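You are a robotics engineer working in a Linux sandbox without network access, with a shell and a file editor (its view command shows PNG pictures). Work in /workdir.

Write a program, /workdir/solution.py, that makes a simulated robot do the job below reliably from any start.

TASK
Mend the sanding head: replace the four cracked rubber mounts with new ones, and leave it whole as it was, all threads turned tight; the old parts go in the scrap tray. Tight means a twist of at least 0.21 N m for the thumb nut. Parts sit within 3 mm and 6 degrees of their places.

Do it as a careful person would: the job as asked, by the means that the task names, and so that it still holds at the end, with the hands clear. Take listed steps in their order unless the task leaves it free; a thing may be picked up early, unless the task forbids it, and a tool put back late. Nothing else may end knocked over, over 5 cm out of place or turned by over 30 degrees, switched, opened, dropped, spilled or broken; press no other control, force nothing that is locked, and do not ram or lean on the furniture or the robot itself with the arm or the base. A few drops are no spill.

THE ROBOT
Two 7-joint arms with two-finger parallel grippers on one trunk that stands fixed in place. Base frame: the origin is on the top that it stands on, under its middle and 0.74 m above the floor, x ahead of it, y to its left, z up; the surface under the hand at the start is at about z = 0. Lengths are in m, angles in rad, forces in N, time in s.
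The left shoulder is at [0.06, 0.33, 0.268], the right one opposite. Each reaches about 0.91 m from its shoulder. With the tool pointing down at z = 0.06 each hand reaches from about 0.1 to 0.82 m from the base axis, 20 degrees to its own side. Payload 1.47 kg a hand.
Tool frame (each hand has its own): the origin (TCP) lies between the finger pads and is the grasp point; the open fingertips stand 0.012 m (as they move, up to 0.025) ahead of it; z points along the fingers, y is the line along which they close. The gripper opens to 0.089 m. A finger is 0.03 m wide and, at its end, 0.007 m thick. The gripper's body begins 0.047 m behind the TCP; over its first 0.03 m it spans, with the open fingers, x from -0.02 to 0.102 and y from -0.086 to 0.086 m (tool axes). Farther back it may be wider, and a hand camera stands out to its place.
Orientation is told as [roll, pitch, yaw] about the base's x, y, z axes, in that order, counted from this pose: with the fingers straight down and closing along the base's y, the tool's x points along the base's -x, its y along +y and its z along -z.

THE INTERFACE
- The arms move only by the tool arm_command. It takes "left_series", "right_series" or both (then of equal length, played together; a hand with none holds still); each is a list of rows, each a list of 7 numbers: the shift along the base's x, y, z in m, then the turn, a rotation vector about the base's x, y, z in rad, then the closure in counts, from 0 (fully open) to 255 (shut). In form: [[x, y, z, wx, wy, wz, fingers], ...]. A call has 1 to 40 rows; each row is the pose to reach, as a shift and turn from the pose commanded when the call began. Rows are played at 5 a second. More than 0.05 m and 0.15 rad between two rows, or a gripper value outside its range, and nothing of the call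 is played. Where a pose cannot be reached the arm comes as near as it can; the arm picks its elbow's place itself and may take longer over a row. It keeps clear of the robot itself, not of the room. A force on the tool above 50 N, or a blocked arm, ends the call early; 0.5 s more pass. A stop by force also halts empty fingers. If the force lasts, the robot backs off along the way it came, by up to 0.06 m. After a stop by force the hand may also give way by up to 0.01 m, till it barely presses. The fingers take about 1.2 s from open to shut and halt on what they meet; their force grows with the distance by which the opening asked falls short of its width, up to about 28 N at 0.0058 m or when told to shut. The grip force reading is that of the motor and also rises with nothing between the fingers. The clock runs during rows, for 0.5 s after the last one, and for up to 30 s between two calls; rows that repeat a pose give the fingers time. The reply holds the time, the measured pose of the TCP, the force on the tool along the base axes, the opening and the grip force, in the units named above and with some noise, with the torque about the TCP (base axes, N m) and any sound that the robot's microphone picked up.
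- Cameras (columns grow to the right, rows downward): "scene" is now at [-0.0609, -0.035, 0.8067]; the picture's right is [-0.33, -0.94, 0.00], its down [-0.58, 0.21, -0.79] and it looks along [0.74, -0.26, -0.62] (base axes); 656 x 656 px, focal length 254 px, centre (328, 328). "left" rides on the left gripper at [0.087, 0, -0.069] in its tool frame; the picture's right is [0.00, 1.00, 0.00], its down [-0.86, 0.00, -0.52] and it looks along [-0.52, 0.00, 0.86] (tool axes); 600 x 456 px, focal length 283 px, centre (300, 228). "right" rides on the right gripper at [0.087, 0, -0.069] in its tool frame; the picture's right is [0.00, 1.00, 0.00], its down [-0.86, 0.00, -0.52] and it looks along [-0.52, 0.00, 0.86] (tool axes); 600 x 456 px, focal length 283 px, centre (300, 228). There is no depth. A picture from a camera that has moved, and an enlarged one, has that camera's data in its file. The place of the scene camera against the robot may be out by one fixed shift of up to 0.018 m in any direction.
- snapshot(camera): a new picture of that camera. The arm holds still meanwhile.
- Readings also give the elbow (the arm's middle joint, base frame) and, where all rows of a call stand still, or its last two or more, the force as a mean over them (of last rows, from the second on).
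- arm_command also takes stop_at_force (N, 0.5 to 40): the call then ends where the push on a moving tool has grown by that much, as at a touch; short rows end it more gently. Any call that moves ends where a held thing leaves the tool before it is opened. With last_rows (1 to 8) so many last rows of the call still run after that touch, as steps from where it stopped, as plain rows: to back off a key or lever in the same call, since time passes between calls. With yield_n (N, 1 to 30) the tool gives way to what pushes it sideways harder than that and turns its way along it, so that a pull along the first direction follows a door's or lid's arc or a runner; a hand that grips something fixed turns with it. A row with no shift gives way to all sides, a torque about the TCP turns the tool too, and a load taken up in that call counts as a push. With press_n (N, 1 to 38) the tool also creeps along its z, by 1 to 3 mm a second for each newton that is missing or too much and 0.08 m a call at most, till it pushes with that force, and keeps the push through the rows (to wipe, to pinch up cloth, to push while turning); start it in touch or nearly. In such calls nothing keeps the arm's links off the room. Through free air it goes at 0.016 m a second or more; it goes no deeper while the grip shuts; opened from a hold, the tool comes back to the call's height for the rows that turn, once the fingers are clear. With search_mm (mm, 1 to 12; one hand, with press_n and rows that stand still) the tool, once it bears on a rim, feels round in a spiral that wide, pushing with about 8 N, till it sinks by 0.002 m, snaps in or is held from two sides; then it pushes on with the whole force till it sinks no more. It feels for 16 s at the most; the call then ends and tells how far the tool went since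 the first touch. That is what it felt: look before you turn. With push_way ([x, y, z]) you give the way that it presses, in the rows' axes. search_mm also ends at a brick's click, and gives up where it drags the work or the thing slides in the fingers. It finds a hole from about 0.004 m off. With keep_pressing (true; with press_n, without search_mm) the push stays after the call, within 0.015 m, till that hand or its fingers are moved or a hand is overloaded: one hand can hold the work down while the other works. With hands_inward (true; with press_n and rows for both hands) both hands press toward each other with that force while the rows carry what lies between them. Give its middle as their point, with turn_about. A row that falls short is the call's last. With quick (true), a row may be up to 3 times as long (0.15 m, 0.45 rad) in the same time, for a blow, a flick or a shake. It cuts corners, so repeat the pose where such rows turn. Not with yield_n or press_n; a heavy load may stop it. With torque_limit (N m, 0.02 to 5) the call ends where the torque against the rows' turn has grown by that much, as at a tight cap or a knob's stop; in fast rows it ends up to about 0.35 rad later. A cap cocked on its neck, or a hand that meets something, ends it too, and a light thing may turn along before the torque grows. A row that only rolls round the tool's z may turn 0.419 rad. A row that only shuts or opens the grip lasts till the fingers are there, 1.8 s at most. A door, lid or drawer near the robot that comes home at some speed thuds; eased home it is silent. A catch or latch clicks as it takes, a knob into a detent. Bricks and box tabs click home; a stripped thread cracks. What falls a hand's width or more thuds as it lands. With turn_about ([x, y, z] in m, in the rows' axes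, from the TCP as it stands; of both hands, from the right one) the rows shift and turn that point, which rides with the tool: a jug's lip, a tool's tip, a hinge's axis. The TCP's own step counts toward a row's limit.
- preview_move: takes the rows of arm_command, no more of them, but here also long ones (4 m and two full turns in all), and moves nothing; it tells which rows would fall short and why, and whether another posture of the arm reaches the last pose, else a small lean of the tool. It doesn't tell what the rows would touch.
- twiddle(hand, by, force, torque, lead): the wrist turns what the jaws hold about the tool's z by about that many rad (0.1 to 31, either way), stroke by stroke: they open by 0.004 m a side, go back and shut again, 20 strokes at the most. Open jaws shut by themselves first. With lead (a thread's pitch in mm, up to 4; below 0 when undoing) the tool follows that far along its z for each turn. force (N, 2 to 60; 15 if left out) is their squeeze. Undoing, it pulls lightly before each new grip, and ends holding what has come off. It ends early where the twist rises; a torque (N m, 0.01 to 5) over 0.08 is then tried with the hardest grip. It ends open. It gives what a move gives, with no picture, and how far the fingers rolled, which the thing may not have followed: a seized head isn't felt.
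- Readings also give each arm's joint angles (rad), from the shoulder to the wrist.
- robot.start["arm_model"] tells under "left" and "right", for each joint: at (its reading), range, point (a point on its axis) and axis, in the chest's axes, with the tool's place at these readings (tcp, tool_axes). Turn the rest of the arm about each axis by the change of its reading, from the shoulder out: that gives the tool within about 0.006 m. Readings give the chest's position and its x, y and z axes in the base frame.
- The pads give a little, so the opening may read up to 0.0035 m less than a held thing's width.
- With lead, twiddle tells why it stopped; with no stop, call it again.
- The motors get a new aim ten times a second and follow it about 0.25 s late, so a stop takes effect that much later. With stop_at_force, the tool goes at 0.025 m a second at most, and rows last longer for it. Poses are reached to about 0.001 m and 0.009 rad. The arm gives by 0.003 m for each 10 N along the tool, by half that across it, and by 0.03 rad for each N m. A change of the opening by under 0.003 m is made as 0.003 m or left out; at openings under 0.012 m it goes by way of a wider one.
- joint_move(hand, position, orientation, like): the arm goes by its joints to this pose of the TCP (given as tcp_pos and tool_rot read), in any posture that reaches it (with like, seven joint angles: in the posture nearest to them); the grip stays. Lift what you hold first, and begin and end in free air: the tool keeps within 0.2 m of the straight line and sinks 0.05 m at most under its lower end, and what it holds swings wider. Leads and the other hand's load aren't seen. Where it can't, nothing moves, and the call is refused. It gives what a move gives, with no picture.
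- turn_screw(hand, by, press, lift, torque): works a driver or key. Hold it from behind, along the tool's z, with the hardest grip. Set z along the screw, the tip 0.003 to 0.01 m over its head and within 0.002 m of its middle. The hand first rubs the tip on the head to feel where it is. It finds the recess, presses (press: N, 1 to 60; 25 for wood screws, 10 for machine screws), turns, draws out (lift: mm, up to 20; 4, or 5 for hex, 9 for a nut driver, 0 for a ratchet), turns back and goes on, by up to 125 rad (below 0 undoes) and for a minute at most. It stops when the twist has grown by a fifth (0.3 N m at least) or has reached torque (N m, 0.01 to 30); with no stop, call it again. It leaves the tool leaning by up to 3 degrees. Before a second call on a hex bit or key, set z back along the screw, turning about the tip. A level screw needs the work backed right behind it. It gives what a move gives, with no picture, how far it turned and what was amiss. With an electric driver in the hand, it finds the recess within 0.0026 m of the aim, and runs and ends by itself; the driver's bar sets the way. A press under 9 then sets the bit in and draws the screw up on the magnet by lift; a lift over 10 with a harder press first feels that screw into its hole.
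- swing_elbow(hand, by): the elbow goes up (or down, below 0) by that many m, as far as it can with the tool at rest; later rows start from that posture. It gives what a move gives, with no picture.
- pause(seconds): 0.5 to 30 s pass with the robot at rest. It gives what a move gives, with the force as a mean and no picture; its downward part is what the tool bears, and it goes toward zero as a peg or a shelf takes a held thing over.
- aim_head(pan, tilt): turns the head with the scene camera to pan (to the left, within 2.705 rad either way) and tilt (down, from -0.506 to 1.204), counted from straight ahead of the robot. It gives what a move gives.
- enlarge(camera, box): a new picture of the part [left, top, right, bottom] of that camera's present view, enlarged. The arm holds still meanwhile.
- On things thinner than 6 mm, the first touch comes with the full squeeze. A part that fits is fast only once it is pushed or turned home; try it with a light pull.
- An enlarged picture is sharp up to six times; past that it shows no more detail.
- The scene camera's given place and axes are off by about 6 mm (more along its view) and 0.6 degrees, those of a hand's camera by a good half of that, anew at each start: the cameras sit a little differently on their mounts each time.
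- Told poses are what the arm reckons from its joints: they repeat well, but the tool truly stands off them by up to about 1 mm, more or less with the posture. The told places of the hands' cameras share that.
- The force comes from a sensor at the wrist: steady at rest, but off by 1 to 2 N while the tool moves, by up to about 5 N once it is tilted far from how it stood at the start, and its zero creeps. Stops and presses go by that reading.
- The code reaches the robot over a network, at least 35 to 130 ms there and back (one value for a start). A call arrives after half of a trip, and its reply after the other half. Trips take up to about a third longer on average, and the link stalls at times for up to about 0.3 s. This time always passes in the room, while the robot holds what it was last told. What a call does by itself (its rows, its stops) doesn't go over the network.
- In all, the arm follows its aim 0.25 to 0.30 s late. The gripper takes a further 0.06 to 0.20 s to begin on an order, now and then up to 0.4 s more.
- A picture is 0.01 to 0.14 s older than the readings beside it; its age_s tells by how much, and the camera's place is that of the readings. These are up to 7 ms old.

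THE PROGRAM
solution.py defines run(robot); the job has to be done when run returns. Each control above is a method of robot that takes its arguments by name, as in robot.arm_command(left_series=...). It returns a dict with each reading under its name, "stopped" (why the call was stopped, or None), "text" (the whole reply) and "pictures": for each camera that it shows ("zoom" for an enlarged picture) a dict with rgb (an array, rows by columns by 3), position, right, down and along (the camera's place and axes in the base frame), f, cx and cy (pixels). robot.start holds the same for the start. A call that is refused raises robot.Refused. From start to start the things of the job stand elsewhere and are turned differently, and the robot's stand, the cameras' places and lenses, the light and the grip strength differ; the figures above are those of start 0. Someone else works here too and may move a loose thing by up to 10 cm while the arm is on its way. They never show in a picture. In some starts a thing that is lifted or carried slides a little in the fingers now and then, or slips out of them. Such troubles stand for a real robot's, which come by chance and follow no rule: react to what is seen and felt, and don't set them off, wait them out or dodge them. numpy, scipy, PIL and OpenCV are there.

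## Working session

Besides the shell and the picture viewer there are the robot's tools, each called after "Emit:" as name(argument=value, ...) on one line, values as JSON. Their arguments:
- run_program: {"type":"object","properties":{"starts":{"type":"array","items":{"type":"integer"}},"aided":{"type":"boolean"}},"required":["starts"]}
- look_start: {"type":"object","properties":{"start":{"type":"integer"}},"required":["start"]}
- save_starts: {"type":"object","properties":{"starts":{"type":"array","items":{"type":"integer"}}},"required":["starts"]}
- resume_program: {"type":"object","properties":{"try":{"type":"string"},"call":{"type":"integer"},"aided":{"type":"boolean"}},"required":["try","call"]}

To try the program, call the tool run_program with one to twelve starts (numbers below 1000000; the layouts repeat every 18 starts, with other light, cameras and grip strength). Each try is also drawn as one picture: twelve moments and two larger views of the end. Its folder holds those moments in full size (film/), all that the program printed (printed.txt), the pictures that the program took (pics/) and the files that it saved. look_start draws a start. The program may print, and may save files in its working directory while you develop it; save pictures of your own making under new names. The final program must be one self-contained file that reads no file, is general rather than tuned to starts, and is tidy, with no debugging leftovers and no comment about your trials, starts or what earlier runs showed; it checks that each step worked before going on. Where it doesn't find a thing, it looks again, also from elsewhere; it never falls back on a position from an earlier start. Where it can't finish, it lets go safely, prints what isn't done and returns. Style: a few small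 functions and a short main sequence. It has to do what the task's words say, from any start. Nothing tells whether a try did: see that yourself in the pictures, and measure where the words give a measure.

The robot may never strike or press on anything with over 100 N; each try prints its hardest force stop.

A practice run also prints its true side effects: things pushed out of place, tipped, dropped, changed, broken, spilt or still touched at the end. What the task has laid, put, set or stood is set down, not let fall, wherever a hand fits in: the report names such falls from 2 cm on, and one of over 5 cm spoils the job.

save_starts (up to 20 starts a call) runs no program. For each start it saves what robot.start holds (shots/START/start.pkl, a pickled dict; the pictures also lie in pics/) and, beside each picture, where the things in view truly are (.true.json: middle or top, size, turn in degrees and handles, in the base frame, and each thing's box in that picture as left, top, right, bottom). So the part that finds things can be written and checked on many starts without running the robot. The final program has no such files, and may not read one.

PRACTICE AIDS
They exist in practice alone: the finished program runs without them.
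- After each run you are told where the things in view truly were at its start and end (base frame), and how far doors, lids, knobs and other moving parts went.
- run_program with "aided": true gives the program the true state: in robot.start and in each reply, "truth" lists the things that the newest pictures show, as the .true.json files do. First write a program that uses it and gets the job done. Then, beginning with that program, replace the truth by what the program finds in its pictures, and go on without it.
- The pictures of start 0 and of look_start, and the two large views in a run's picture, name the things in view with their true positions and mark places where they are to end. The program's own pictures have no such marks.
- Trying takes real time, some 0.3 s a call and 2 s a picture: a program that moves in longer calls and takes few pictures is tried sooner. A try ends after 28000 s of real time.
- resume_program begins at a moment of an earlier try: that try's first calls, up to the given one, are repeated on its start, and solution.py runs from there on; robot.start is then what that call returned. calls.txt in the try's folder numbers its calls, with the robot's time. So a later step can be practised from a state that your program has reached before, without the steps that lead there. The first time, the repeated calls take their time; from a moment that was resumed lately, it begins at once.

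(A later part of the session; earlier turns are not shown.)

```bash
cd /workdir; ls; wc -l dev/main.py; cat build.sh; sed -n 1,330p dev/main.py
```

```text
build.sh
cal0.py
colstat.py
dev
dr.py
drop.sh
e1.py
e2.py
e3.py
e4.py
e5.py
e6.py
elb.py
ev.py
f.sh
fk.py
lib0.py
mont.py
ortho.py
pics
post.py
runs
shots
show.sh
slides.py
solution.py
start0
896 dev/main.py
#!/bin/bash
# build.sh [extra.py]
cd /workdir; python3 - "$1" <<'P'
import sys
w=open('dev/wrap.py').read()
if sys.argv[1]: w=w.replace('#EXTRA',open(sys.argv[1]).read())
s=open('dev/main.py').read()+w
compile(s,'solution.py','exec'); open('solution.py','w').write(s)
P
"""Replaces the four rubber mounts of a sanding head, working with one arm and its hand camera.

Places on the bench are told in the frame of the head: u along the pad and away from the robot, v to its left.
The yaw of a hand is the direction in which its camera looks; the fingers close across it.
"""
from collections import namedtuple
from contextlib import suppress

import cv2
import numpy as np
from scipy.optimize import least_squares
from scipy.spatial.transform import Rotation

# Ranges of hue in degrees, of saturation, and of brightness as a share of the green bench's
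COLOURS = dict(red=(-12, 6.2, 0.35, 1, 0.25, 9), salmon=(5.2, 15, 0.3, 0.56, 0.7, 9), rubber=(14, 29.5, 0.28, 1, 0.3, 9),
               wood=(29.5, 52, 0.25, 0.6, 0.6, 9), brass=(35, 54, 0.58, 1, 0.4, 9), green=(90, 165, 0.07, 0.3, 0.35, 9),
               slate=(175, 290, 0, 0.2, 0.65, 9), neutral=(-60, 300, 0, 0.024, 0.9, 9), warm=(-60, 185, 0, 0.07, 0.9, 9),
               glare=(-60, 300, 0, 0.2, 1.95, 9), black=(-60, 300, 0, 0.06, 0, 0.72), shade=(-60, 85, 0, 0.16, 0, 0.45))
STEEL = 'neutral warm glare'
BENCH_GREEN, TOP_GREY = np.array([0.878, 1, 0.896]), np.array([0.987, 1, 1.033])

# grip: height of the tool point over the top face; seat: height of that face in the whole head
Kind = namedtuple('Kind', 'name colour length width height grip seat')
PAD = Kind('pad', 'salmon', 0.174, 0.058, 0.034, -0.002, 0.141)
NUT = Kind('nut', 'brass', 0.028, 0.028, 0.012, 0.0145, 0.132)
WASHER = Kind('washer', STEEL, 0.024, 0.024, 0.006, 0.0203, 0.120)
PLATE = Kind('plate', STEEL, 0.170, 0.058, 0.010, 0.0125, 0.114)
OLD = Kind('old mount', 'rubber', 0.016, 0.016, 0.030, 0.005, 0.104)
NEW = Kind('new mount', 'rubber', 0.016, 0.016, 0.030, 0.005, 0.104)
LYING = Kind('lying mount', 'rubber', 0.024, 0.016, 0.016, 0.011, None)
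TRAY = Kind('tray', 'red', 0.140, 0.110, 0.030, 0, None)
BLOCK = Kind('block', 'wood', 0.176, 0.080, 0.016, 0, None)
FINGER = Kind('finger', None, 0.030, 0.055, 0.065, 0, None)
OUTLINES = {PAD: PAD._replace(colour='salmon black shade'), LYING: OLD}  # what to look for when it may lie any way up
MOUNT_HOLES = [(0.062, 0.018), (-0.062, 0.018), (0.062, -0.018), (-0.062, -0.018)]
SCRAP_SPOTS = [(0.03, 0.02), (0.03, -0.02), (-0.03, 0.02), (-0.03, -0.02)]
CARRIER_TOP, SPINDLE_TOP, STUD, TRAY_FLOOR, PAD_BODY = 0.080, 0.131, 0.006, 0.004, 0.027
THREAD_PITCH, THREAD_LENGTH, NUT_TWIST = 1.25, 0.0075, 0.3

BENCH_VIEWS = [(0.12, -0.12, 0.5), (-0.16, -0.1, 0.5), (-0.18, -0.04, 1)]  # u, v, yaw in half turns
TRAVEL_Z, HIGH_Z, FINGERTIP, WIDE_OPEN, LEG = 0.19, 0.23, 0.025, 0.089, 0.15
UP, FLAT = np.array([0, 0, 1.0]), np.array([1.0, 1.0, 0])


class Unfinished(Exception):
    pass


class Lost(Unfinished):
    pass


def turned(points, yaw):
    cos, sin = np.cos(yaw), np.sin(yaw)
    return np.asarray(points) @ [[cos, sin, 0], [-sin, cos, 0], [0, 0, 1]]


def wrapped(angle, period=2 * np.pi):
    return (angle + period / 2) % period - period / 2


def apart(a, b):
    return np.linalg.norm((a - b)[..., :2], axis=-1)


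def lattice(half_x, half_y, step):
    xs, ys = (np.linspace(-half, half, 2 * int(round(half / step)) + 1) for half in (half_x, half_y))
    return np.stack(np.meshgrid(xs, ys, [0.0], indexing='ij'), -1)[:, :, 0]


class Thing:
    """A part or a place for one, told by the middle of its top face."""

    def __init__(self, kind, top, yaw=0.0, loose=True):
        self.kind, self.top, self.yaw, self.loose = kind, np.array(top, float), yaw, loose
        self.lost = False

    @property
    def round(self):
        return self.kind.length == self.kind.width

    def point(self, local):
        return self.top + turned(local, self.yaw)

    def local(self, points):
        return turned(points - self.top, -self.yaw)

    def covers(self, points, margin=0.0):
        return (abs(self.local(points)[..., :2]) < np.array([self.kind.length, self.kind.width]) / 2 + margin).all(-1)

    def move_to(self, place):
        self.top, self.yaw, self.loose = place.top.copy(), place.yaw, place.loose


# ---------------------------------------------------------------- seeing

def smoothed(picture):
    return cv2.GaussianBlur(picture['rgb'].astype('f4'), (0, 0), 1.0) + 4


def white_balance(picture):
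    """The gains that give the bench its true green; None if it is out of view."""
    rgb = smoothed(picture)
    red, blue = np.log(rgb[..., 0] / rgb[..., 1]), np.log(rgb[..., 2] / rgb[..., 1])
    bench = rgb[(red + blue < -0.18) & (abs(red - blue) < 0.4) & (rgb[..., 1] > 35)]
    return BENCH_GREEN / np.median(bench / bench[:, 1:2], 0) / np.median(bench[:, 1]) if len(bench) > 1500 else None


def camera_frame(picture):
    return np.array([picture[key] for key in ('position', 'right', 'down', 'along')])


class View:
    """A picture as hue, saturation and brightness, with the place and axes of its camera."""

    def __init__(self, picture, gains, frame, fix=np.zeros(6)):
        self.f, self.centre, self.frame = picture['f'], np.array([picture['cx'], picture['cy']]) - 0.5, frame
        self.rgb = (smoothed(picture) * gains).astype('f4')
        self.hsv = cv2.cvtColor(self.rgb, cv2.COLOR_RGB2HSV)
        self.hsv[..., 0] = (self.hsv[..., 0] + 60) % 360 - 60
        self.visible = np.ones(self.hsv.shape[:2], 'u1')
        self.correct(fix)

    def correct(self, fix):
        self.origin = self.frame[0] + fix[:3] @ self.frame[1:]
        self.axes = Rotation.from_rotvec(fix[3:]).as_matrix() @ self.frame[1:]

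    def pixel(self, points):
        rays = (points - self.origin) @ self.axes.T
        return rays[..., :2] / np.maximum(rays[..., 2:], 1e-3) * self.f + self.centre

    def place(self, pixels, z):
        rays = np.c_[(pixels - self.centre) / self.f, np.ones(len(pixels))] @ self.axes
        return self.origin + rays * (z - self.origin[2]) / rays[:, 2:]

    def sample(self, image, points):
        return cv2.remap(image.astype('f4'), self.pixel(points).astype('f4'), None, cv2.INTER_LINEAR)

    def shows(self, colour, points):
        masks = [cv2.inRange(self.hsv, COLOURS[name][::2], COLOURS[name][1::2]) for name in colour.split()]
        return self.sample(np.any(masks, 0) * self.visible, points)

    def hide(self, thing):
        outline = thing.point(rim(thing)[0] + 0.005 * rim(thing)[1])
        pixels = self.pixel(np.vstack([outline, outline - thing.kind.height * UP]))
        cv2.fillConvexPoly(self.visible, cv2.convexHull(np.clip(pixels, -5000, 5000).astype('i4')), 0)


def rim(thing):
    """Points on the edge of the top face and their outward normals, in the thing's own frame."""
    half = np.array([thing.kind.length, thing.kind.width, 0]) / 2
    if thing.round:
        normals = np.array([turned([1, 0, 0], angle) for angle in np.radians(np.arange(0, 360, 7.5))])
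        return normals * half, normals
    normals = np.repeat([[1, 0, 0], [0, 1, 0], [-1, 0, 0], [0, -1, 0]], 24, 0)
    return (normals + turned(normals, np.pi / 2) * np.tile(np.linspace(-0.85, 0.85, 24), 4)[:, None]) * half, normals


def stencil(kind, yaw, step):
    border = kind.width / 6
    half = step * np.ceil((np.hypot(kind.length, kind.width) / 2 + border) / step)
    x, y, _ = np.moveaxis(abs(turned(lattice(half, half, step), -yaw)), -1, 0)
    beyond = np.hypot(x, y) - kind.width / 2 if kind.length == kind.width else \
        np.maximum(x - kind.length / 2, y - kind.width / 2)
    inside, around = beyond < 0, (beyond >= 0) & (beyond < border)
    return (inside / inside.sum() - around / around.sum()).astype('f4')


def match(views, thing, reach, allowed=lambda points: True):
    """The best likeness of the thing within reach of its place, and how like it is, up to 1."""
    kind, step = thing.kind, thing.kind.width / 14
    points = thing.top + lattice(reach + kind.length * 0.7, reach + kind.length * 0.7, step)
    mask = np.max([view.shows(kind.colour, points) for view in views], 0)
    near = (apart(points, thing.top) <= reach) & allowed(points)
    yaws = thing.yaw + np.radians([0] if thing.round else np.arange(-90, 90, 5))
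    scores = np.array([cv2.filter2D(mask, -1, stencil(kind, yaw, step)) * near for yaw in yaws])
    turn, i, j = np.unravel_index(scores.argmax(), scores.shape)
    return Thing(kind, points[i, j], yaws[turn]), scores.max()


def edges(view, thing, reach):
    points, normals = rim(thing)
    lines = thing.point(points[:, None] + normals[:, None] * np.linspace(-reach, reach, 31)[:, None])
    inside = view.shows(thing.kind.colour, lines)
    seen = view.sample(view.visible, lines).min(1) > 0.99
    good = seen & (inside[:, :4].mean(1) > 0.9) & (inside[:, -4:].mean(1) < 0.1)
    offsets = (inside.sum(1, keepdims=True) - 15.5) / 15 * reach
    return view.pixel(thing.point(points + normals * offsets))[good], points[good], normals[good]


def fit(views, thing, reaches, fix=None):
    """Moves the thing onto its edges in the views, and with fix the camera too. Tells the share that agrees."""
    def misfit(x):
        trial = Thing(thing.kind, [x[0], x[1], thing.top[2]], x[2])
        for view in views if fix is not None else []:
            view.correct(x[4:])
        gaps = [((trial.local(view.place(pixels, trial.top[2])) - points) * normals).sum(1) - x[3]
                for view, (pixels, points, normals) in zip(views, found)]
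        return np.concatenate(gaps + [x[3:4], 0.05 * (x[:3] - [*thing.top[:2], thing.yaw]) * [1, 1, 0.1]])

    x = np.r_[thing.top[:2], thing.yaw, 0, [] if fix is None else fix]
    for reach in reaches:
        found = [edges(view, thing, reach) for view in views]
        x = least_squares(misfit, x, loss='soft_l1', f_scale=2e-4, max_nfev=100).x
        thing.top[:2], thing.yaw = x[:2], x[2]
    if fix is not None:
        fix[:] = x[4:]
    return (abs(misfit(x)[:-4]) < 7e-4).sum() / len(views) / len(rim(thing)[0])


# ---------------------------------------------------------------- moving

class Hand:
    def __init__(self, robot, side):
        self.robot, self.side, self.mirror = robot, side, 1 if side == 'left' else -1
        self.shoulder = np.array([0.06, 0.33 * self.mirror, 0])
        self.opening, self.tilt, self.held, self.narrowest = WIDE_OPEN, (0, 0), None, 0.0
        self.gains, self.fix = None, np.zeros(6)
        self.by_wall = side == 'left'
        self.note(robot.start)
        self.lens = robot.start['pictures'][side]
        frame = camera_frame(self.lens)
        frame[0] -= self.position
        self.camera = Rotation.from_euler('xyz', self.angles).inv().apply(frame)

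    def read(self, name):
        return np.array(self.reply[f'{self.side}_{name}'])

    def note(self, reply, trust=1.0):
        """Keeps track of the commanded pose, drawn toward the measured one, and of the thing in the fingers."""
        self.reply = reply
        position, angles = self.read('tcp_pos'), self.read('tool_rot')
        if trust < 1 and not reply['stopped'] and np.linalg.norm(position - self.position) < 0.004:
            self.position = self.position + trust * (position - self.position)
            self.angles = self.angles + trust * wrapped(angles - self.angles)
        else:
            expected = self.bearing(position) + np.pi + self.mirror * self.read('joint angles')[6]
            angles[2] = expected + wrapped(angles[2] - expected)
            self.position, self.angles = position, angles
        if self.held and ('left the tool' in reply['text']
                          or not self.narrowest < self.read('width') / self.held.kind.width < 1.15):
            lost, self.held = self.held, None
            raise Lost(f'the {lost.kind.name} is not in the fingers')
        return reply['text']

    def bearing(self, position):
        return np.arctan2(*(position - self.shoulder)[1::-1])

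    def wrist_turn(self, position, yaw):
        return wrapped(yaw - self.bearing(position) - np.pi)

    def unwound(self, position, yaw):
        return self.bearing(position) + np.pi + self.wrist_turn(position, yaw)

    def play(self, rows, trust=0.3, **options):
        series = [[*map(float, row), max(0.0, 255 * (1 - self.opening / WIDE_OPEN))] for row in rows]
        return self.note(self.robot.arm_command(**{self.side + '_series': series}, **options), trust)

    def go(self, position, yaw=None, step=0.035, **options):
        """A straight move with the fingers down, or at the set roll and pitch. False if something stopped it."""
        position = np.array(position, float)
        yaw = self.angles[2] if yaw is None else self.unwound(position, yaw)
        for _ in range(4):
            shift, turn = position - self.position, [*self.tilt, yaw] - self.angles
            count = int(max(1, np.ceil(np.linalg.norm(shift) / step), np.ceil(np.linalg.norm(turn) / 0.14)))
            shares = np.arange(1, min(count, 22) + 1)[:, None] / count
            turns = Rotation.from_euler('xyz', self.angles + shares * turn) * Rotation.from_euler('xyz', self.angles).inv()
            self.position, self.angles = self.position + shares[-1] * shift, self.angles + shares[-1] * turn
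            self.play(np.c_[shares * shift, turns.as_rotvec()], **options)
            if shares[-1] == 1 or self.reply['stopped']:
                break
        return not self.reply['stopped']

    def level(self, z, **options):
        return self.go([*self.position[:2], z], **options)

    def feel(self, position, force=4):
        """A slow move that ends at a touch; as the force is noisy, a touch has to be felt twice. True if it touched."""
        return not any(self.go(position, step=0.003, stop_at_force=force) for _ in range(2))

    def travel(self, position, yaw):
        """Up, across and down. The arm by the wall goes in short legs and minds its elbow between them."""
        if self.position[2] < TRAVEL_Z - 0.005:
            self.level(TRAVEL_Z)
        if any(self.tilt):
            self.tilt = 0, 0
            self.go(self.position)
        over = np.array([*position[:2], max(TRAVEL_Z, position[2])])
        for _ in range(12 if apart(over, self.shoulder) > (0.23 if self.by_wall else 0.18) else 0):
            self.mind_elbow(over)
            start, turn = self.position, self.unwound(over, yaw) - self.angles[2]
            share = 1 / max(1, np.ceil(apart(over, start) / LEG), np.ceil(abs(turn) / 1.7)) if self.by_wall else 1
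            if not self.go(start + share * (over - start), self.angles[2] + share * turn):
                self.go(start)
                break
            if share == 1:
                if (position[2] >= TRAVEL_Z or self.go(position)) and apart(self.position, position) < 0.01:
                    return
                break
        raise Unfinished('the arm is blocked or out of reach')

    def lean(self):
        return -self.mirror * turned(self.read('elbow') - self.shoulder, -self.bearing(self.position))[1]

    def swing(self, by):
        self.note(self.robot.swing_elbow(hand=self.side, by=float(by)))

    def mind_elbow(self, goal):
        """A low elbow meets the trunk; by the wall, an upright one can rise into a shelf or fall toward the wall."""
        if self.by_wall and self.lean() < 0.015:
            self.turn_elbow_inward()
        if self.by_wall and self.lean() < (0.13 if apart(goal, self.shoulder) > 0.32 else 0.21):
            self.swing(-0.03)
        elif abs(self.lean()) > 0.245:
            self.swing(max(0.02, 0.45 - self.read('elbow')[2]))

    def turn_elbow_inward(self):
        for station in (self.position * FLAT, self.shoulder + [0.55, 0, 0]):
            self.go(station + max(self.position[2], HIGH_Z) * UP)
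            if self.lean() < -0.05:
                self.swing(0.1)
            for side in (-1, 1):
                like = [side * np.pi / 2 - self.bearing(station), side * 0.6, -side * 1.4, 2.1, -side * 0.6, 1.2,
                        self.read('joint angles')[6]]
                with suppress(self.robot.Refused):
                    self.note(self.robot.joint_move(hand=self.side, position=self.position.tolist(),
                                                    orientation=wrapped(self.angles).tolist(), like=np.array(like).tolist()))
                if self.lean() >= 0.015:
                    return
        raise Unfinished('the elbow cannot be kept clear of the wall')
```

```bash
cd /workdir; sed -n 330,640p dev/main.py
```

```text
        raise Unfinished('the elbow cannot be kept clear of the wall')

    def jaws(self, opening):
        self.opening = opening
        self.play(np.zeros((1, 6)), trust=0)

    def grasp(self, thing, narrowest=0.75):
        self.held, self.narrowest = thing, narrowest
        self.jaws(0)

    def let_go(self, opening):
        self.held = None
        self.jaws(opening)

    def press(self, force, **options):
        return self.play(np.zeros((2 if options else 10, 6)), trust=1, press_n=force, **options)

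    def twiddle(self, by, **options):
        """Turns a nut in strokes of half a turn, in the middle of the wrist's range."""
        self.go(self.position, self.angles[2] + np.sign(by) * np.pi / 2 - self.mirror * self.read('joint angles')[6])
        text = self.note(self.robot.twiddle(hand=self.side, by=by, lead=float(np.sign(by)) * THREAD_PITCH, **options))
        self.opening = float(self.read('width'))
        return text

    def look(self, point=None, radius=1.0):
        """A view from the hand at rest, enlarged round the point if one is given."""
        self.note(self.robot.pause(seconds=0.5), trust=0)
        frame = Rotation.from_euler('xyz', self.read('tool_rot')).apply(self.camera)
        frame[0] += self.read('tcp_pos')
        if point is None:
            picture = self.robot.snapshot(camera=self.side)['pictures'][self.side]
        else:
            size, ray = np.array(self.lens['rgb'].shape[1::-1]), frame[1:] @ (point - frame[0])
            half = size * np.clip(self.lens['f'] * radius / ray[2] / size[1], 1 / 12, 1 / 2)
            middle = np.clip(size / 2 + self.lens['f'] * ray[:2] / ray[2], half, size - half)
            box = [int(round(edge)) for edge in np.r_[middle - half, middle + half]]
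            picture = self.robot.enlarge(camera=self.side, box=box)['pictures']['zoom']
        if self.gains is None:
            self.gains = white_balance(picture)
        return View(picture, 0 if self.gains is None else self.gains, frame, self.fix)

    def open_fingers(self):
        return [Thing(FINGER, self.position + turned([0, y, 0.05], self.angles[2]), self.angles[2]) for y in (-0.068, 0.068)]


# ---------------------------------------------------------------- finding room

def opening_for(kind):
    return kind.width + (0.026 if kind is PAD else 0.014)


def hand_boxes(kind):
    """The open hand as boxes round the tool point: back, front, half width, underside."""
    half = opening_for(kind) / 2
    return [(-0.015, 0.015, half + 0.008, -0.025), (-0.018, 0.018, half + 0.016, -0.015),
            (-0.02, 0.02, half + 0.03, 0.01), (-0.02, 0.02, half + 0.042, 0.025),
            (-0.102, 0.02, 0.05, 0.047), (-0.02, 0.02, 0.086, 0.047), (-0.102, 0.058, 0.06, 0.078)]


def slanted_hand_boxes(kind):
    """The further room that the hand needs to stand a thing on its end."""
    end, floor = kind.length / 2, -kind.height - kind.grip
    return [(0, end + 0.1, 0.09, floor + 0.02), (0, end + 0.16, 0.07, floor + 0.04), (0, end + 0.27, 0.09, floor + 0.09),
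            (-end - 0.12, 0, 0.07, floor + (0.052 if kind is PAD else 0.016))]


def ease(hand, cloud, position, yaw, boxes):
    """How well a pose suits the hand: its gap to the obstacles, up to 0.02 m, less what is awkward for the arm."""
    x, y, z = turned(cloud[cloud[:, 2] > position[2] - FINGERTIP - 0.001] - position, -yaw).T
    gap = min(np.max([back - x, x - front, abs(y) - half, 2 * (under - z)], 0).min(initial=0.02)
              for back, front, half, under in boxes)
    cramped = max(0, (0.36 if hand.by_wall else 0.33) - apart(position, hand.shoulder))
    return 2 * gap - 0.2 * cramped - (abs(hand.wrist_turn(position, yaw)) > 2.4)


class Bench:
    """What is known of the workplace: the head, the things, and where the green bench and the grey top lie bare."""
    STEP = 0.005

    def __init__(self, head, views, idle_hand):
        self.head, self.idle_hand, self.things = head, idle_hand, []
        self.cells = head.point(lattice(0.55, 0.4, self.STEP)) * FLAT
        u, v, _ = np.moveaxis(head.local(self.cells), -1, 0)
        self.green, grey = (self.opened(np.max([view.shows(colour, self.cells) for view in views], 0) > 0.9)
                            for colour in ('green', 'slate'))
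        hull = cv2.convexHull(cv2.findNonZero(self.green.astype('u1')))
        outline = cv2.fillConvexPoly(np.zeros(u.shape, 'u1'), hull, 1) > 0
        self.inland = v - v[outline].min()
        self.grey = grey & (u < u[outline].min()) & (self.inland > 0) & (v < 0.2) & (apart(self.cells, 0) > 0.2)
        self.ground = outline | (cv2.dilate(self.grey.astype('u1'), np.ones((9, 9))) > 0) & (self.inland > 0)
        self.clutter = ~self.green & (outline | (v > 0) & (u > u[outline].min())) & ((abs(u) > 0.1) | (abs(v) > 0.08))

    def tint(self, views):
        """The gains that give the grey top its true, faintly blue colour, by which it differs from steel."""
        colours = np.vstack([view.sample(view.rgb, self.cells)[self.grey & (view.shows('slate', self.cells) > 0.9)]
                             for view in views])
        return TOP_GREY / np.median(colours / colours[:, 1:2], 0) if len(colours) > 100 else 1

    @staticmethod
    def opened(mask):
        return cv2.morphologyEx(mask.astype('u1'), cv2.MORPH_OPEN, np.ones((3, 3))) > 0

    def at(self, grid, points):
        index = np.round(self.head.local(points)[..., :2] / self.STEP).astype(int) + np.array(grid.shape) // 2
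        index = np.clip(index, 0, np.array(grid.shape) - 1)
        return grid[index[..., 0], index[..., 1]]

    def seat(self, kind, u=0.0, v=0.0):
        yaw = self.head.yaw + (np.pi / 2 if kind in (OLD, NEW) else np.pi)
        return Thing(kind, self.head.point([u, v, kind.seat - PAD.seat]), yaw, loose=False)

    def add(self, thing):
        self.things.append(thing)
        return thing

    def obstacles(self, but=None):
        """Points on the tops of all that the hand must keep off; clutter of unknown shape counts as tall."""
        fixed = [lattice(0.086, 0.038, 0.01) + CARRIER_TOP * UP, lattice(0.07, 0.055, 0.01) + 0.008 * UP,
                 lattice(0.012, 0.03, 0.01) + [0, 0.065, 0.07], SPINDLE_TOP * UP]
        clouds = [self.head.point(points - PAD.seat * UP) for points in fixed]
        clouds += [self.idle_hand + lattice(0.05, 0.05, 0.01), self.cells[::2, ::2][self.clutter[::2, ::2]] + 0.27 * UP]
        for thing in set(self.things) - {but}:
            kind = thing.kind
            clouds.append(thing.point(rim(thing)[0] if kind is TRAY else lattice(kind.length / 2, kind.width / 2, 0.008)))
            if thing.loose and kind in (PAD, PLATE):  # room for the fingers that will fetch it
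                clouds.append(thing.point(lattice(0.012, kind.width / 2 + 0.016, 0.008)))
        return np.vstack([cloud.reshape(-1, 3) for cloud in clouds])

    def parking_place(self, hand, kind, but=None, for_tipping=False):
        """A bare spot near the head with room for the hand. The plate goes to the far end, which leaves more room."""
        free = ~np.any([thing.covers(self.cells) for thing in self.things if thing.loose and thing is not but], 0)
        margin = self.STEP * np.max([cv2.distanceTransform((bare & free).astype('u1'), cv2.DIST_L2, 3)
                                     for bare in (self.green, self.grey)], 0)
        reach, detour = apart(self.cells, hand.shoulder), apart(np.linspace(self.head.top, self.cells, 12), self.idle_hand)
        roomy = (margin > kind.width / 2 + 0.012) & (reach > 0.24) & (reach < 0.66) & (detour.min(0) > 0.17)
        cloud, footprint = self.obstacles(but), lattice(kind.length / 2, kind.width / 2, 0.01)
        boxes = hand_boxes(kind) + [(-kind.length / 2, kind.length / 2, kind.width / 2, -0.1)]
        boxes += slanted_hand_boxes(kind) if for_tipping else []

        def yaws(spot):
            if for_tipping:  # the hand leans across the arm, and never back toward the wall
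                return hand.bearing(spot) + np.pi * np.array([0.35, 0.5, 0.65] + [-0.35, -0.5, -0.65] * (not hand.by_wall))
            return self.head.yaw + np.pi * np.array([1, 0.5, 1.5, 0.85, 1.15])

        def merit(place):
            edge = self.at(margin, place.point(footprint)).min()
            return -1 if edge < 0.008 else (
                ease(hand, cloud, place.top + kind.grip * UP, place.yaw, boxes)
                + 0.2 * min(edge, 0.04) + 0.05 * min(self.at(self.inland, place.top), 0.12)
                - 0.04 * apart(place.top, self.head.top) - 0.004 * abs(hand.wrist_turn(place.top, place.yaw))
                - 0.01 * (kind.colour == STEEL and self.at(self.grey, place.top))
                + 0.07 * (kind is PLATE) * apart(place.top, hand.shoulder))
        best = max((Thing(kind, spot + kind.height * UP, yaw) for spot in self.cells[::3, ::3][roomy[::3, ::3]]
                    for yaw in yaws(spot)), key=merit, default=None)
        if best is None or merit(best) < -0.03:
            raise Unfinished(f'there is no room to put the {kind.name} down')
        return best


# ---------------------------------------------------------------- first look

def guess_head(robot):
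    """Where the pad, or failing that the middle of the bench, shows in the first pictures."""
    views = [View(picture, gains, camera_frame(picture)) for picture in robot.start['pictures'].values()
             if (gains := white_balance(picture)) is not None]
    floor = lattice(0.8, 0.8, 0.01)
    green = [floor[(view.shows('green', floor) > 0.9) & (apart(floor, 0) < 0.75)] for view in views]
    if not sum(map(len, green)):
        raise Unfinished('the bench is not in view')
    middle = Thing(PAD, np.median(np.vstack(green), 0) + PAD.seat * UP)
    pad, score = match(views, middle, 0.3)
    return pad if score > 0.2 else middle


def find_head(hand, guess):
    """Finds the pad from above, then measures it from three sides, which also tells how the camera truly sits."""
    bearing = hand.bearing(guess.top)
    hand.level(0.305)
    hand.go(guess.top * FLAT + 0.305 * UP)
    for shift in ((0, 0, 0), (0.1, 0, 0), (0, 0.1, 0), (0, -0.1, 0)):
        hand.travel(guess.top * FLAT + 0.3 * UP + turned(shift, bearing), bearing + np.pi)
        views = [hand.look()]
        head, score = match(views, guess, 0.25)
        if score > 0.5:
            break
    else:
        raise Unfinished('the sanding head was not found')
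    head.yaw = bearing + wrapped(head.yaw - bearing, np.pi)
    for u, turn in ((0, 1.5), (0, 1), (-0.04, 0.5), (0.05, 0.5)):
        hand.travel(head.point([u, 0, 0.065]), head.yaw + turn * np.pi)
        views.append(hand.look())
    if fit(views[1:], head, (0.012, 0.005, 0.002), hand.fix) < 0.5:
        raise Unfinished('the sanding head could not be measured')
    return head, views


def stand_aside(hand, head):
    """Takes the idle hand out of the way if it hangs over the open side of the workplace."""
    u, v, z = head.local(hand.position)
    if v < 0:
        hand.go(head.point([u - 0.05, min(v, -0.45), z]))
    return hand.position


# ---------------------------------------------------------------- the job

class Job:
    def __init__(self, robot):
        guess = guess_head(robot)
        self.hand, self.idle = (Hand(robot, side) for side in ('left', 'right')[::1 if guess.top[1] > 0 else -1])
        self.guess, self.bench, self.spare_mounts = guess, None, []

    def survey(self):
        head, views = find_head(self.hand, self.guess)
        idle_hand = stand_aside(self.idle, head)
        views += [self.look_over(head, *pose) for pose in BENCH_VIEWS]
        bench = self.bench = Bench(head, views, idle_hand)
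        self.hand.gains *= bench.tint(views)
        self.tray, self.block = (bench.add(match(views, Thing(kind, head.top * FLAT + 0.016 * UP), 0.4)[0])
                                 for kind in (TRAY, BLOCK))
        self.tray.top[2] = TRAY.height
        bench.clutter = bench.opened(bench.clutter & ~self.tray.covers(bench.cells, 0.03)
                                     & ~self.block.covers(bench.cells, 0.03))
        self.parts = {kind: bench.add(bench.seat(kind)) for kind in (PAD, NUT, WASHER, PLATE)}
        self.old_mounts = [bench.add(bench.seat(OLD, *hole)) for hole in MOUNT_HOLES]
        self.locate(self.tray)
        self.find_spares()

    def look_over(self, head, u, v, turn):
        self.hand.travel(head.point([u, v, 0.13]), head.yaw + turn * np.pi)
        return self.hand.look()

    def look_down(self, thing):
        """Brings the camera over the thing, with a long thing lying across the picture."""
        def station(yaw):
            reach = thing.top * FLAT + turned([0.08 - 0.4 * thing.kind.width, 0, 0], yaw) - hand.shoulder
            return hand.shoulder + reach * max(1, 0.27 / apart(reach, 0)) + max(TRAVEL_Z, thing.top[2] + 0.08) * UP
        hand, cloud = self.hand, self.bench.obstacles()
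        yaws = thing.yaw + np.pi * np.array([0, 0.5, 1, 1.5] if thing.round else [0.5, 1.5])
        yaw = max(yaws, key=lambda yaw: ease(hand, cloud, station(yaw), yaw, hand_boxes(thing.kind))
                  - 0.002 * abs(wrapped(yaw - hand.angles[2])))
        hand.travel(station(yaw), yaw)
        return hand.look(thing.top, 0.02 + 0.6 * thing.kind.length)

    def spot(self, thing, least=0.8):
        """Measures the thing at or near its place; the view that showed it, or None."""
        for _ in range(3):
            view = self.look_down(thing)
            found, score = match([view], thing, 0.015 + thing.kind.width / 2)
            if score < 0.4:
                return None
            share = fit([view], found, (0.004, 0.0015))
            settled = apart(found.top, thing.top) < 0.012 and abs(found.yaw - thing.yaw) < 0.3
            thing.move_to(found)
            if settled:
                return view if share > 0.4 or score > least else None
        return None

    def locate(self, thing):
        return self.spot(thing) or self.search(thing, thing)

    def head_top(self):
        return CARRIER_TOP if self.parts[PLATE].loose else PLATE.seat

    def search(self, outline, thing):
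        """Looks over the whole workplace, and on the head, for the outline of a thing that fell or was moved."""
        bench, kind, finds = self.bench, outline.kind, []
        twins = [other for other in bench.things if other is not thing and other.kind.colour == kind.colour]
        self.hand.level(HIGH_Z)
        self.hand.jaws(WIDE_OPEN)
        for pose in BENCH_VIEWS + [(0.0, -0.05, 1.5), (0.1, -0.05, 1)]:
            view = self.look_over(bench.head, *pose)
            for other in twins + self.hand.open_fingers():
                view.hide(other)
            for floor, reach in ((0, 0.55), (self.head_top(), 0.09)):
                middle = Thing(kind, bench.head.top * FLAT + (floor + kind.height) * UP, outline.yaw)
                finds.append(match([view], middle, reach, lambda points: bench.at(bench.ground & ~bench.clutter, points)))
        for found, score in sorted(finds, key=lambda find: -find[1])[:4]:
            outline.move_to(found)
            with suppress(Unfinished):
                if score > 0.3 and (view := self.spot(outline, 0.5)):
                    return view
        raise Unfinished(f'the {kind.name} was not found')

    def sound(self, point, yaw, above=0.02):
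        """The height of what lies at the point, felt with the shut fingers."""
        hand = self.hand
        hand.level(max(hand.position[2], point[2] + FINGERTIP + above))
        hand.jaws(0)
        hand.travel(point + (FINGERTIP + above) * UP, yaw)
        hand.feel(point * FLAT + max(FINGERTIP, point[2] + FINGERTIP - above) * UP)
        return hand.position[2] - FINGERTIP

    def find_spares(self):
        view = self.locate(self.block)
        self.bench.things = [thing for thing in self.bench.things if thing not in self.spare_mounts]
        self.spare_mounts = []
        for _ in MOUNT_HOLES:
            mount, score = match([view], Thing(NEW, self.block.top + (NEW.height - STUD) * UP, self.block.yaw), 0.1,
                                 self.block.covers)
            if score > 0.35:
                view.hide(mount)
                self.spare_mounts.append(self.bench.add(mount))

    def next_spare(self, mount):
        """Lets the mount be one of those on the block. False if one is missing there."""
        self.find_spares()
        if len(self.spare_mounts) + sum(thing.kind is NEW and not thing.loose for thing in self.bench.things) < 4:
            return False
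        self.bench.things.remove(self.spare_mounts[-1])
        mount.move_to(self.spare_mounts.pop())
```

```bash
cd /workdir; sed -n 640,960p dev/main.py
```

```text
        mount.move_to(self.spare_mounts.pop())
        return True

    def grip_yaw(self, thing, top):
        cloud, boxes = self.bench.obstacles(but=thing), hand_boxes(thing.kind)
        turns = np.radians(np.arange(-180, 180, 15) if thing.round else [0, 180])
        return thing.yaw + max(turns, key=lambda turn: ease(self.hand, cloud, top + thing.kind.grip * UP,
                                                            thing.yaw + turn, boxes) - 0.002 * abs(turn))

    def pick(self, thing):
        hand, kind = self.hand, thing.kind
        if thing.loose and not self.spot(thing):
            raise Lost(f'the {kind.name} is not where it was left')
        yaw = self.grip_yaw(thing, thing.top) if thing.loose else thing.yaw
        grip = thing.top + kind.grip * UP
        hand.travel(grip * FLAT + TRAVEL_Z * UP, yaw)
        hand.jaws(opening_for(kind))
        hand.go(thing.top + (FINGERTIP + 0.01) * UP, yaw)
        if hand.feel(grip, 6):
            if hand.position[2] > grip[2] + 0.003:
                raise Lost(f'the {kind.name} is not where it was seen')
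            hand.level(hand.position[2] + 0.001)
        if kind is NUT and not thing.loose:
            self.undo_nut(grip)
        hand.grasp(thing)
        if thing.loose and kind in (PAD, PLATE):
            self.check_grip(thing)
        hand.level(hand.position[2] + 0.012, step=0.004)
        thing.loose = True
        hand.level(TRAVEL_Z)

    def check_grip(self, thing):
        """A long thing that was moved at the last moment may be held off its middle."""
        view = self.hand.look()
        found, score = match([view], thing, 0.08)
        fit([view], found, (0.006, 0.002))
        if score < 0.4 or abs(found.local(self.hand.position)[0]) > 0.006:
            raise Lost(f'the {thing.kind.name} is not held by its middle')

    def undo_nut(self, grip):
        """Turns the nut back until it follows a light pull."""
        hand = self.hand
        for _ in range(6):
            if 'come off' in hand.twiddle(-25):
                return
            height = min(hand.position[2], grip[2] + THREAD_LENGTH)
            hand.level(height)
            hand.jaws(0)
            if not hand.feel(hand.position + 0.005 * UP):
                return
            hand.level(height)
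            hand.jaws(opening_for(NUT))
        raise Unfinished('the nut does not come off')

    def release(self, place, opening=None):
        hand, thing = self.hand, self.hand.held
        thing.move_to(place)
        hand.let_go(opening or opening_for(thing.kind))
        hand.level(hand.position[2] + 0.03, step=0.015)

    def set_down(self, place, opening=None):
        rest = place.top + place.kind.grip * UP
        self.hand.travel(rest + 0.04 * UP, place.yaw)
        if not self.hand.feel(rest - 0.008 * UP) or self.hand.position[2] > rest[2] + 0.012:
            raise Unfinished(f'the place for the {place.kind.name} is not clear')
        self.release(place, opening)

    def scrap(self, spot):
        mount = self.hand.held
        self.locate(self.tray)
        top = self.tray.point([*spot, TRAY_FLOOR + mount.kind.height - TRAY.height])
        self.set_down(Thing(mount.kind, top, self.grip_yaw(mount, top)), 0.042)
        found, score = match([self.look_down(mount)], mount, 0.025)
        if score < 0.3:
            raise Lost('the old mount is not in the tray')
        mount.move_to(found)

    def insert(self, seat):
        """Lowers the held part onto its seat, feeling round for the holes where it comes to rest too high."""
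        hand, kind = self.hand, seat.kind
        home = seat.top + kind.grip * UP
        entry = {NEW: STUD, PLATE: 0.028, WASHER: 0.018, NUT: 0.012, PAD: 0.02}[kind]
        rests_at = home[2] + (THREAD_LENGTH + 0.001 if kind is NUT else 0)
        hand.travel(home + (entry + 0.01) * UP, seat.yaw)
        hand.feel(home - 0.004 * UP)
        if kind is PAD:
            hand.press(25)
        for width in (4, 4, 8):
            if hand.position[2] < rests_at + 0.0015:
                break
            hand.press(25 if kind is PAD else 8, search_mm=width)
        thing = hand.held
        if kind is NUT:
            self.tighten_nut(home)
            hand.held = thing
        self.release(seat)
        if not self.sits_home(seat):
            thing.loose = True
            raise Lost(f'the {kind.name} does not sit in its place')

    def tighten_nut(self, home):
        self.hand.held = None
        for _ in range(6):
            if 'torque asked for' in self.hand.twiddle(25, torque=NUT_TWIST):
                return
            self.hand.level(home[2] + 0.002, step=0.003, stop_at_force=6)
        raise Unfinished('the nut does not come tight')

    def sits_home(self, seat):
        """Touches the top of a fitted part, beside the spindle, to tell its height."""
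        touch = seat.point([0, 0, STUD] if seat.kind is NEW else [0.021, 0, 0])
        return abs(self.sound(touch, seat.yaw) - touch[2]) < 0.0025

    def recover(self, thing):
        """Finds a part whose place is not known, and sees to it that it can be picked up in the usual way."""
        kind = thing.kind
        if kind is NEW and self.next_spare(thing):
            return
        outline = Thing(OUTLINES.get(kind, kind), thing.top, thing.yaw)
        self.search(outline, thing)
        thing.move_to(outline)
        thing.top[2] = outline.top[2] = self.sound(outline.point([0.021 * (kind is PAD), 0, 0]),
                                                   self.grip_yaw(thing, thing.top), 0.05)
        if kind.colour == 'rubber':
            self.right_mount(thing)
        elif not self.spot(thing):
            self.fetch(thing, outline, self.bench.parking_place(self.hand, kind, thing))
            if kind is PAD and not self.spot(thing):
                self.turn_over(thing, outline)

    def fetch(self, thing, outline, place):
        """Takes a part that lies askew and presses it down on a bare place, aslant if it stood on its edge."""
        hand = self.hand
        thing.move_to(outline)
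        floor = self.head_top() if thing.top[2] > self.head_top() else 0
        hand.travel(thing.top * FLAT + HIGH_Z * UP, self.grip_yaw(thing, thing.top))
        hand.jaws(WIDE_OPEN if thing.kind in (PAD, PLATE) else 0.045)
        hand.feel(thing.top * FLAT + max(thing.top[2] + thing.kind.grip - 0.01, floor + FINGERTIP + 0.001) * UP, 6)
        hand.grasp(thing, 0.12)
        hand.level(HIGH_Z, step=0.015)
        hand.travel(place.top * FLAT + HIGH_Z * UP, place.yaw)
        if hand.read('width') < 0.7 * thing.kind.width:
            hand.tilt = np.copysign(0.6, np.sin(place.yaw - hand.bearing(place.top))), 0
        hand.level(0.12)
        hand.feel(place.top * FLAT, 10)
        self.release(place, WIDE_OPEN)

    def right_mount(self, mount):
        """Tells whether a stray mount stands or lies, and stands a new one up."""
        lying = Thing(LYING, mount.top)
        if match([self.look_down(lying)], lying, 0.02)[1] < 0.7 or not self.spot(lying, 0.7):
            mount.top[2] -= STUD
            return
        kind, mount.kind = mount.kind, LYING
        mount.move_to(lying)
        if kind is NEW:
            try:
                place = self.bench.parking_place(self.hand, LYING, mount, for_tipping=True)
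                self.pick(mount)
                self.set_down(place)
                self.tip(mount, self.aligned(lying, place), (0.008, 0.018), (0.016, 0.0185), 1.05)
                mount.top = lying.top * FLAT + NEW.height * UP
            finally:
                mount.kind = NEW

    def aligned(self, outline, place):
        """The outline, measured afresh where it was just put down."""
        outline.move_to(place)
        if not self.spot(outline, 0.4):
            raise Lost(f'the {outline.kind.name} is not where it was left')
        return outline

    def turn_over(self, pad, outline):
        """Stands the pad on its end and lays it down on its other face."""
        place = self.bench.parking_place(self.hand, PAD, pad, for_tipping=True)
        self.fetch(pad, self.aligned(outline, pad), place)
        self.tip(pad, self.aligned(outline, place), (PAD_BODY / 2, PAD.length / 2), (0.075, 0.0155), 1.0)
        self.tip(pad, outline, (PAD.length / 2, PAD.height - PAD_BODY / 2), (PAD_BODY / 2 - 0.002, 0.065), 1.4)
        pad.move_to(outline)

    def tip(self, thing, place, heights, grip, slant):
        """Tips a thing back by a quarter turn about its middle, which is at the two heights before and after.
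        The grip is told from that middle, ahead and up; slant is the pitch of the hand as it takes hold."""
        hand, over = self.hand, place.top * FLAT + HIGH_Z * UP
        hand.travel(over + turned([grip[0], 0, 0], place.yaw), place.yaw)
        hand.jaws(opening_for(thing.kind))
        hand.tilt = 0, slant
        hand.level(HIGH_Z)
        hand.level(heights[0] + grip[1] + 0.045)
        hand.feel(hand.position * FLAT + (heights[0] + grip[1]) * UP, 6)
        hand.grasp(thing)
        hand.level(HIGH_Z, step=0.02)
        hand.tilt = 0, slant - np.pi / 2
        if not hand.go(over - turned([grip[1], 0, 0], place.yaw)):
            raise Unfinished(f'the {thing.kind.name} cannot be turned over')
        hand.level(heights[1] + grip[0] + 0.025)
        hand.feel(hand.position - 0.04 * UP, 3)
        hand.let_go(opening_for(thing.kind) + 0.005)
        hand.level(HIGH_Z, step=0.02)

    def transfer(self, thing, deliver, *where):
        for _ in range(6):
            try:
                if thing.lost:
                    self.recover(thing)
                    thing.lost = False
                self.pick(thing)
                return deliver(*where)
            except Lost:
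                thing.lost = thing.loose
                self.hand.let_go(opening_for(thing.kind))
        raise Unfinished(f'the {thing.kind.name} could not be brought to its place')

    def take_apart(self):
        places = {kind: self.bench.add(self.bench.parking_place(self.hand, kind)) for kind in (PLATE, PAD, WASHER, NUT)}
        for kind, part in self.parts.items():
            self.bench.things.remove(places[kind])
            self.transfer(part, self.set_down, places[kind])

    def scrap_old_mounts(self):
        for mount, spot in zip(self.old_mounts, SCRAP_SPOTS):
            self.transfer(mount, self.scrap, spot)

    def fit_new_mounts(self):
        for hole in MOUNT_HOLES:
            mount = self.bench.add(Thing(NEW, self.block.top))
            mount.lost = True
            self.transfer(mount, self.insert, self.bench.seat(NEW, *hole))

    def put_together(self):
        for kind in (PLATE, WASHER, NUT, PAD):
            self.transfer(self.parts[kind], self.insert, self.bench.seat(kind))

    def stand_clear(self):
        hand = self.hand
        with suppress(Unfinished):
            if hand.held:
                place = self.bench.parking_place(hand, hand.held.kind, hand.held)
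                hand.travel(place.top * FLAT + HIGH_Z * UP, place.yaw)
        with suppress(Lost):
            if hand.held:
                hand.feel(hand.position * FLAT)
                hand.let_go(opening_for(hand.held.kind))
        hand.level(max(hand.position[2], HIGH_Z))


def run(robot):
    job, steps = None, [Job.survey, Job.take_apart, Job.scrap_old_mounts, Job.fit_new_mounts, Job.put_together]
    try:
        job = Job(robot)
        while steps:
            steps[0](job)
            steps.pop(0)
    except (Unfinished, robot.Refused) as trouble:
        print(f'Stopped: {trouble}. Not done:', ', '.join(step.__name__.replace('_', ' ') for step in steps))
    if job:
        job.stand_clear()
```

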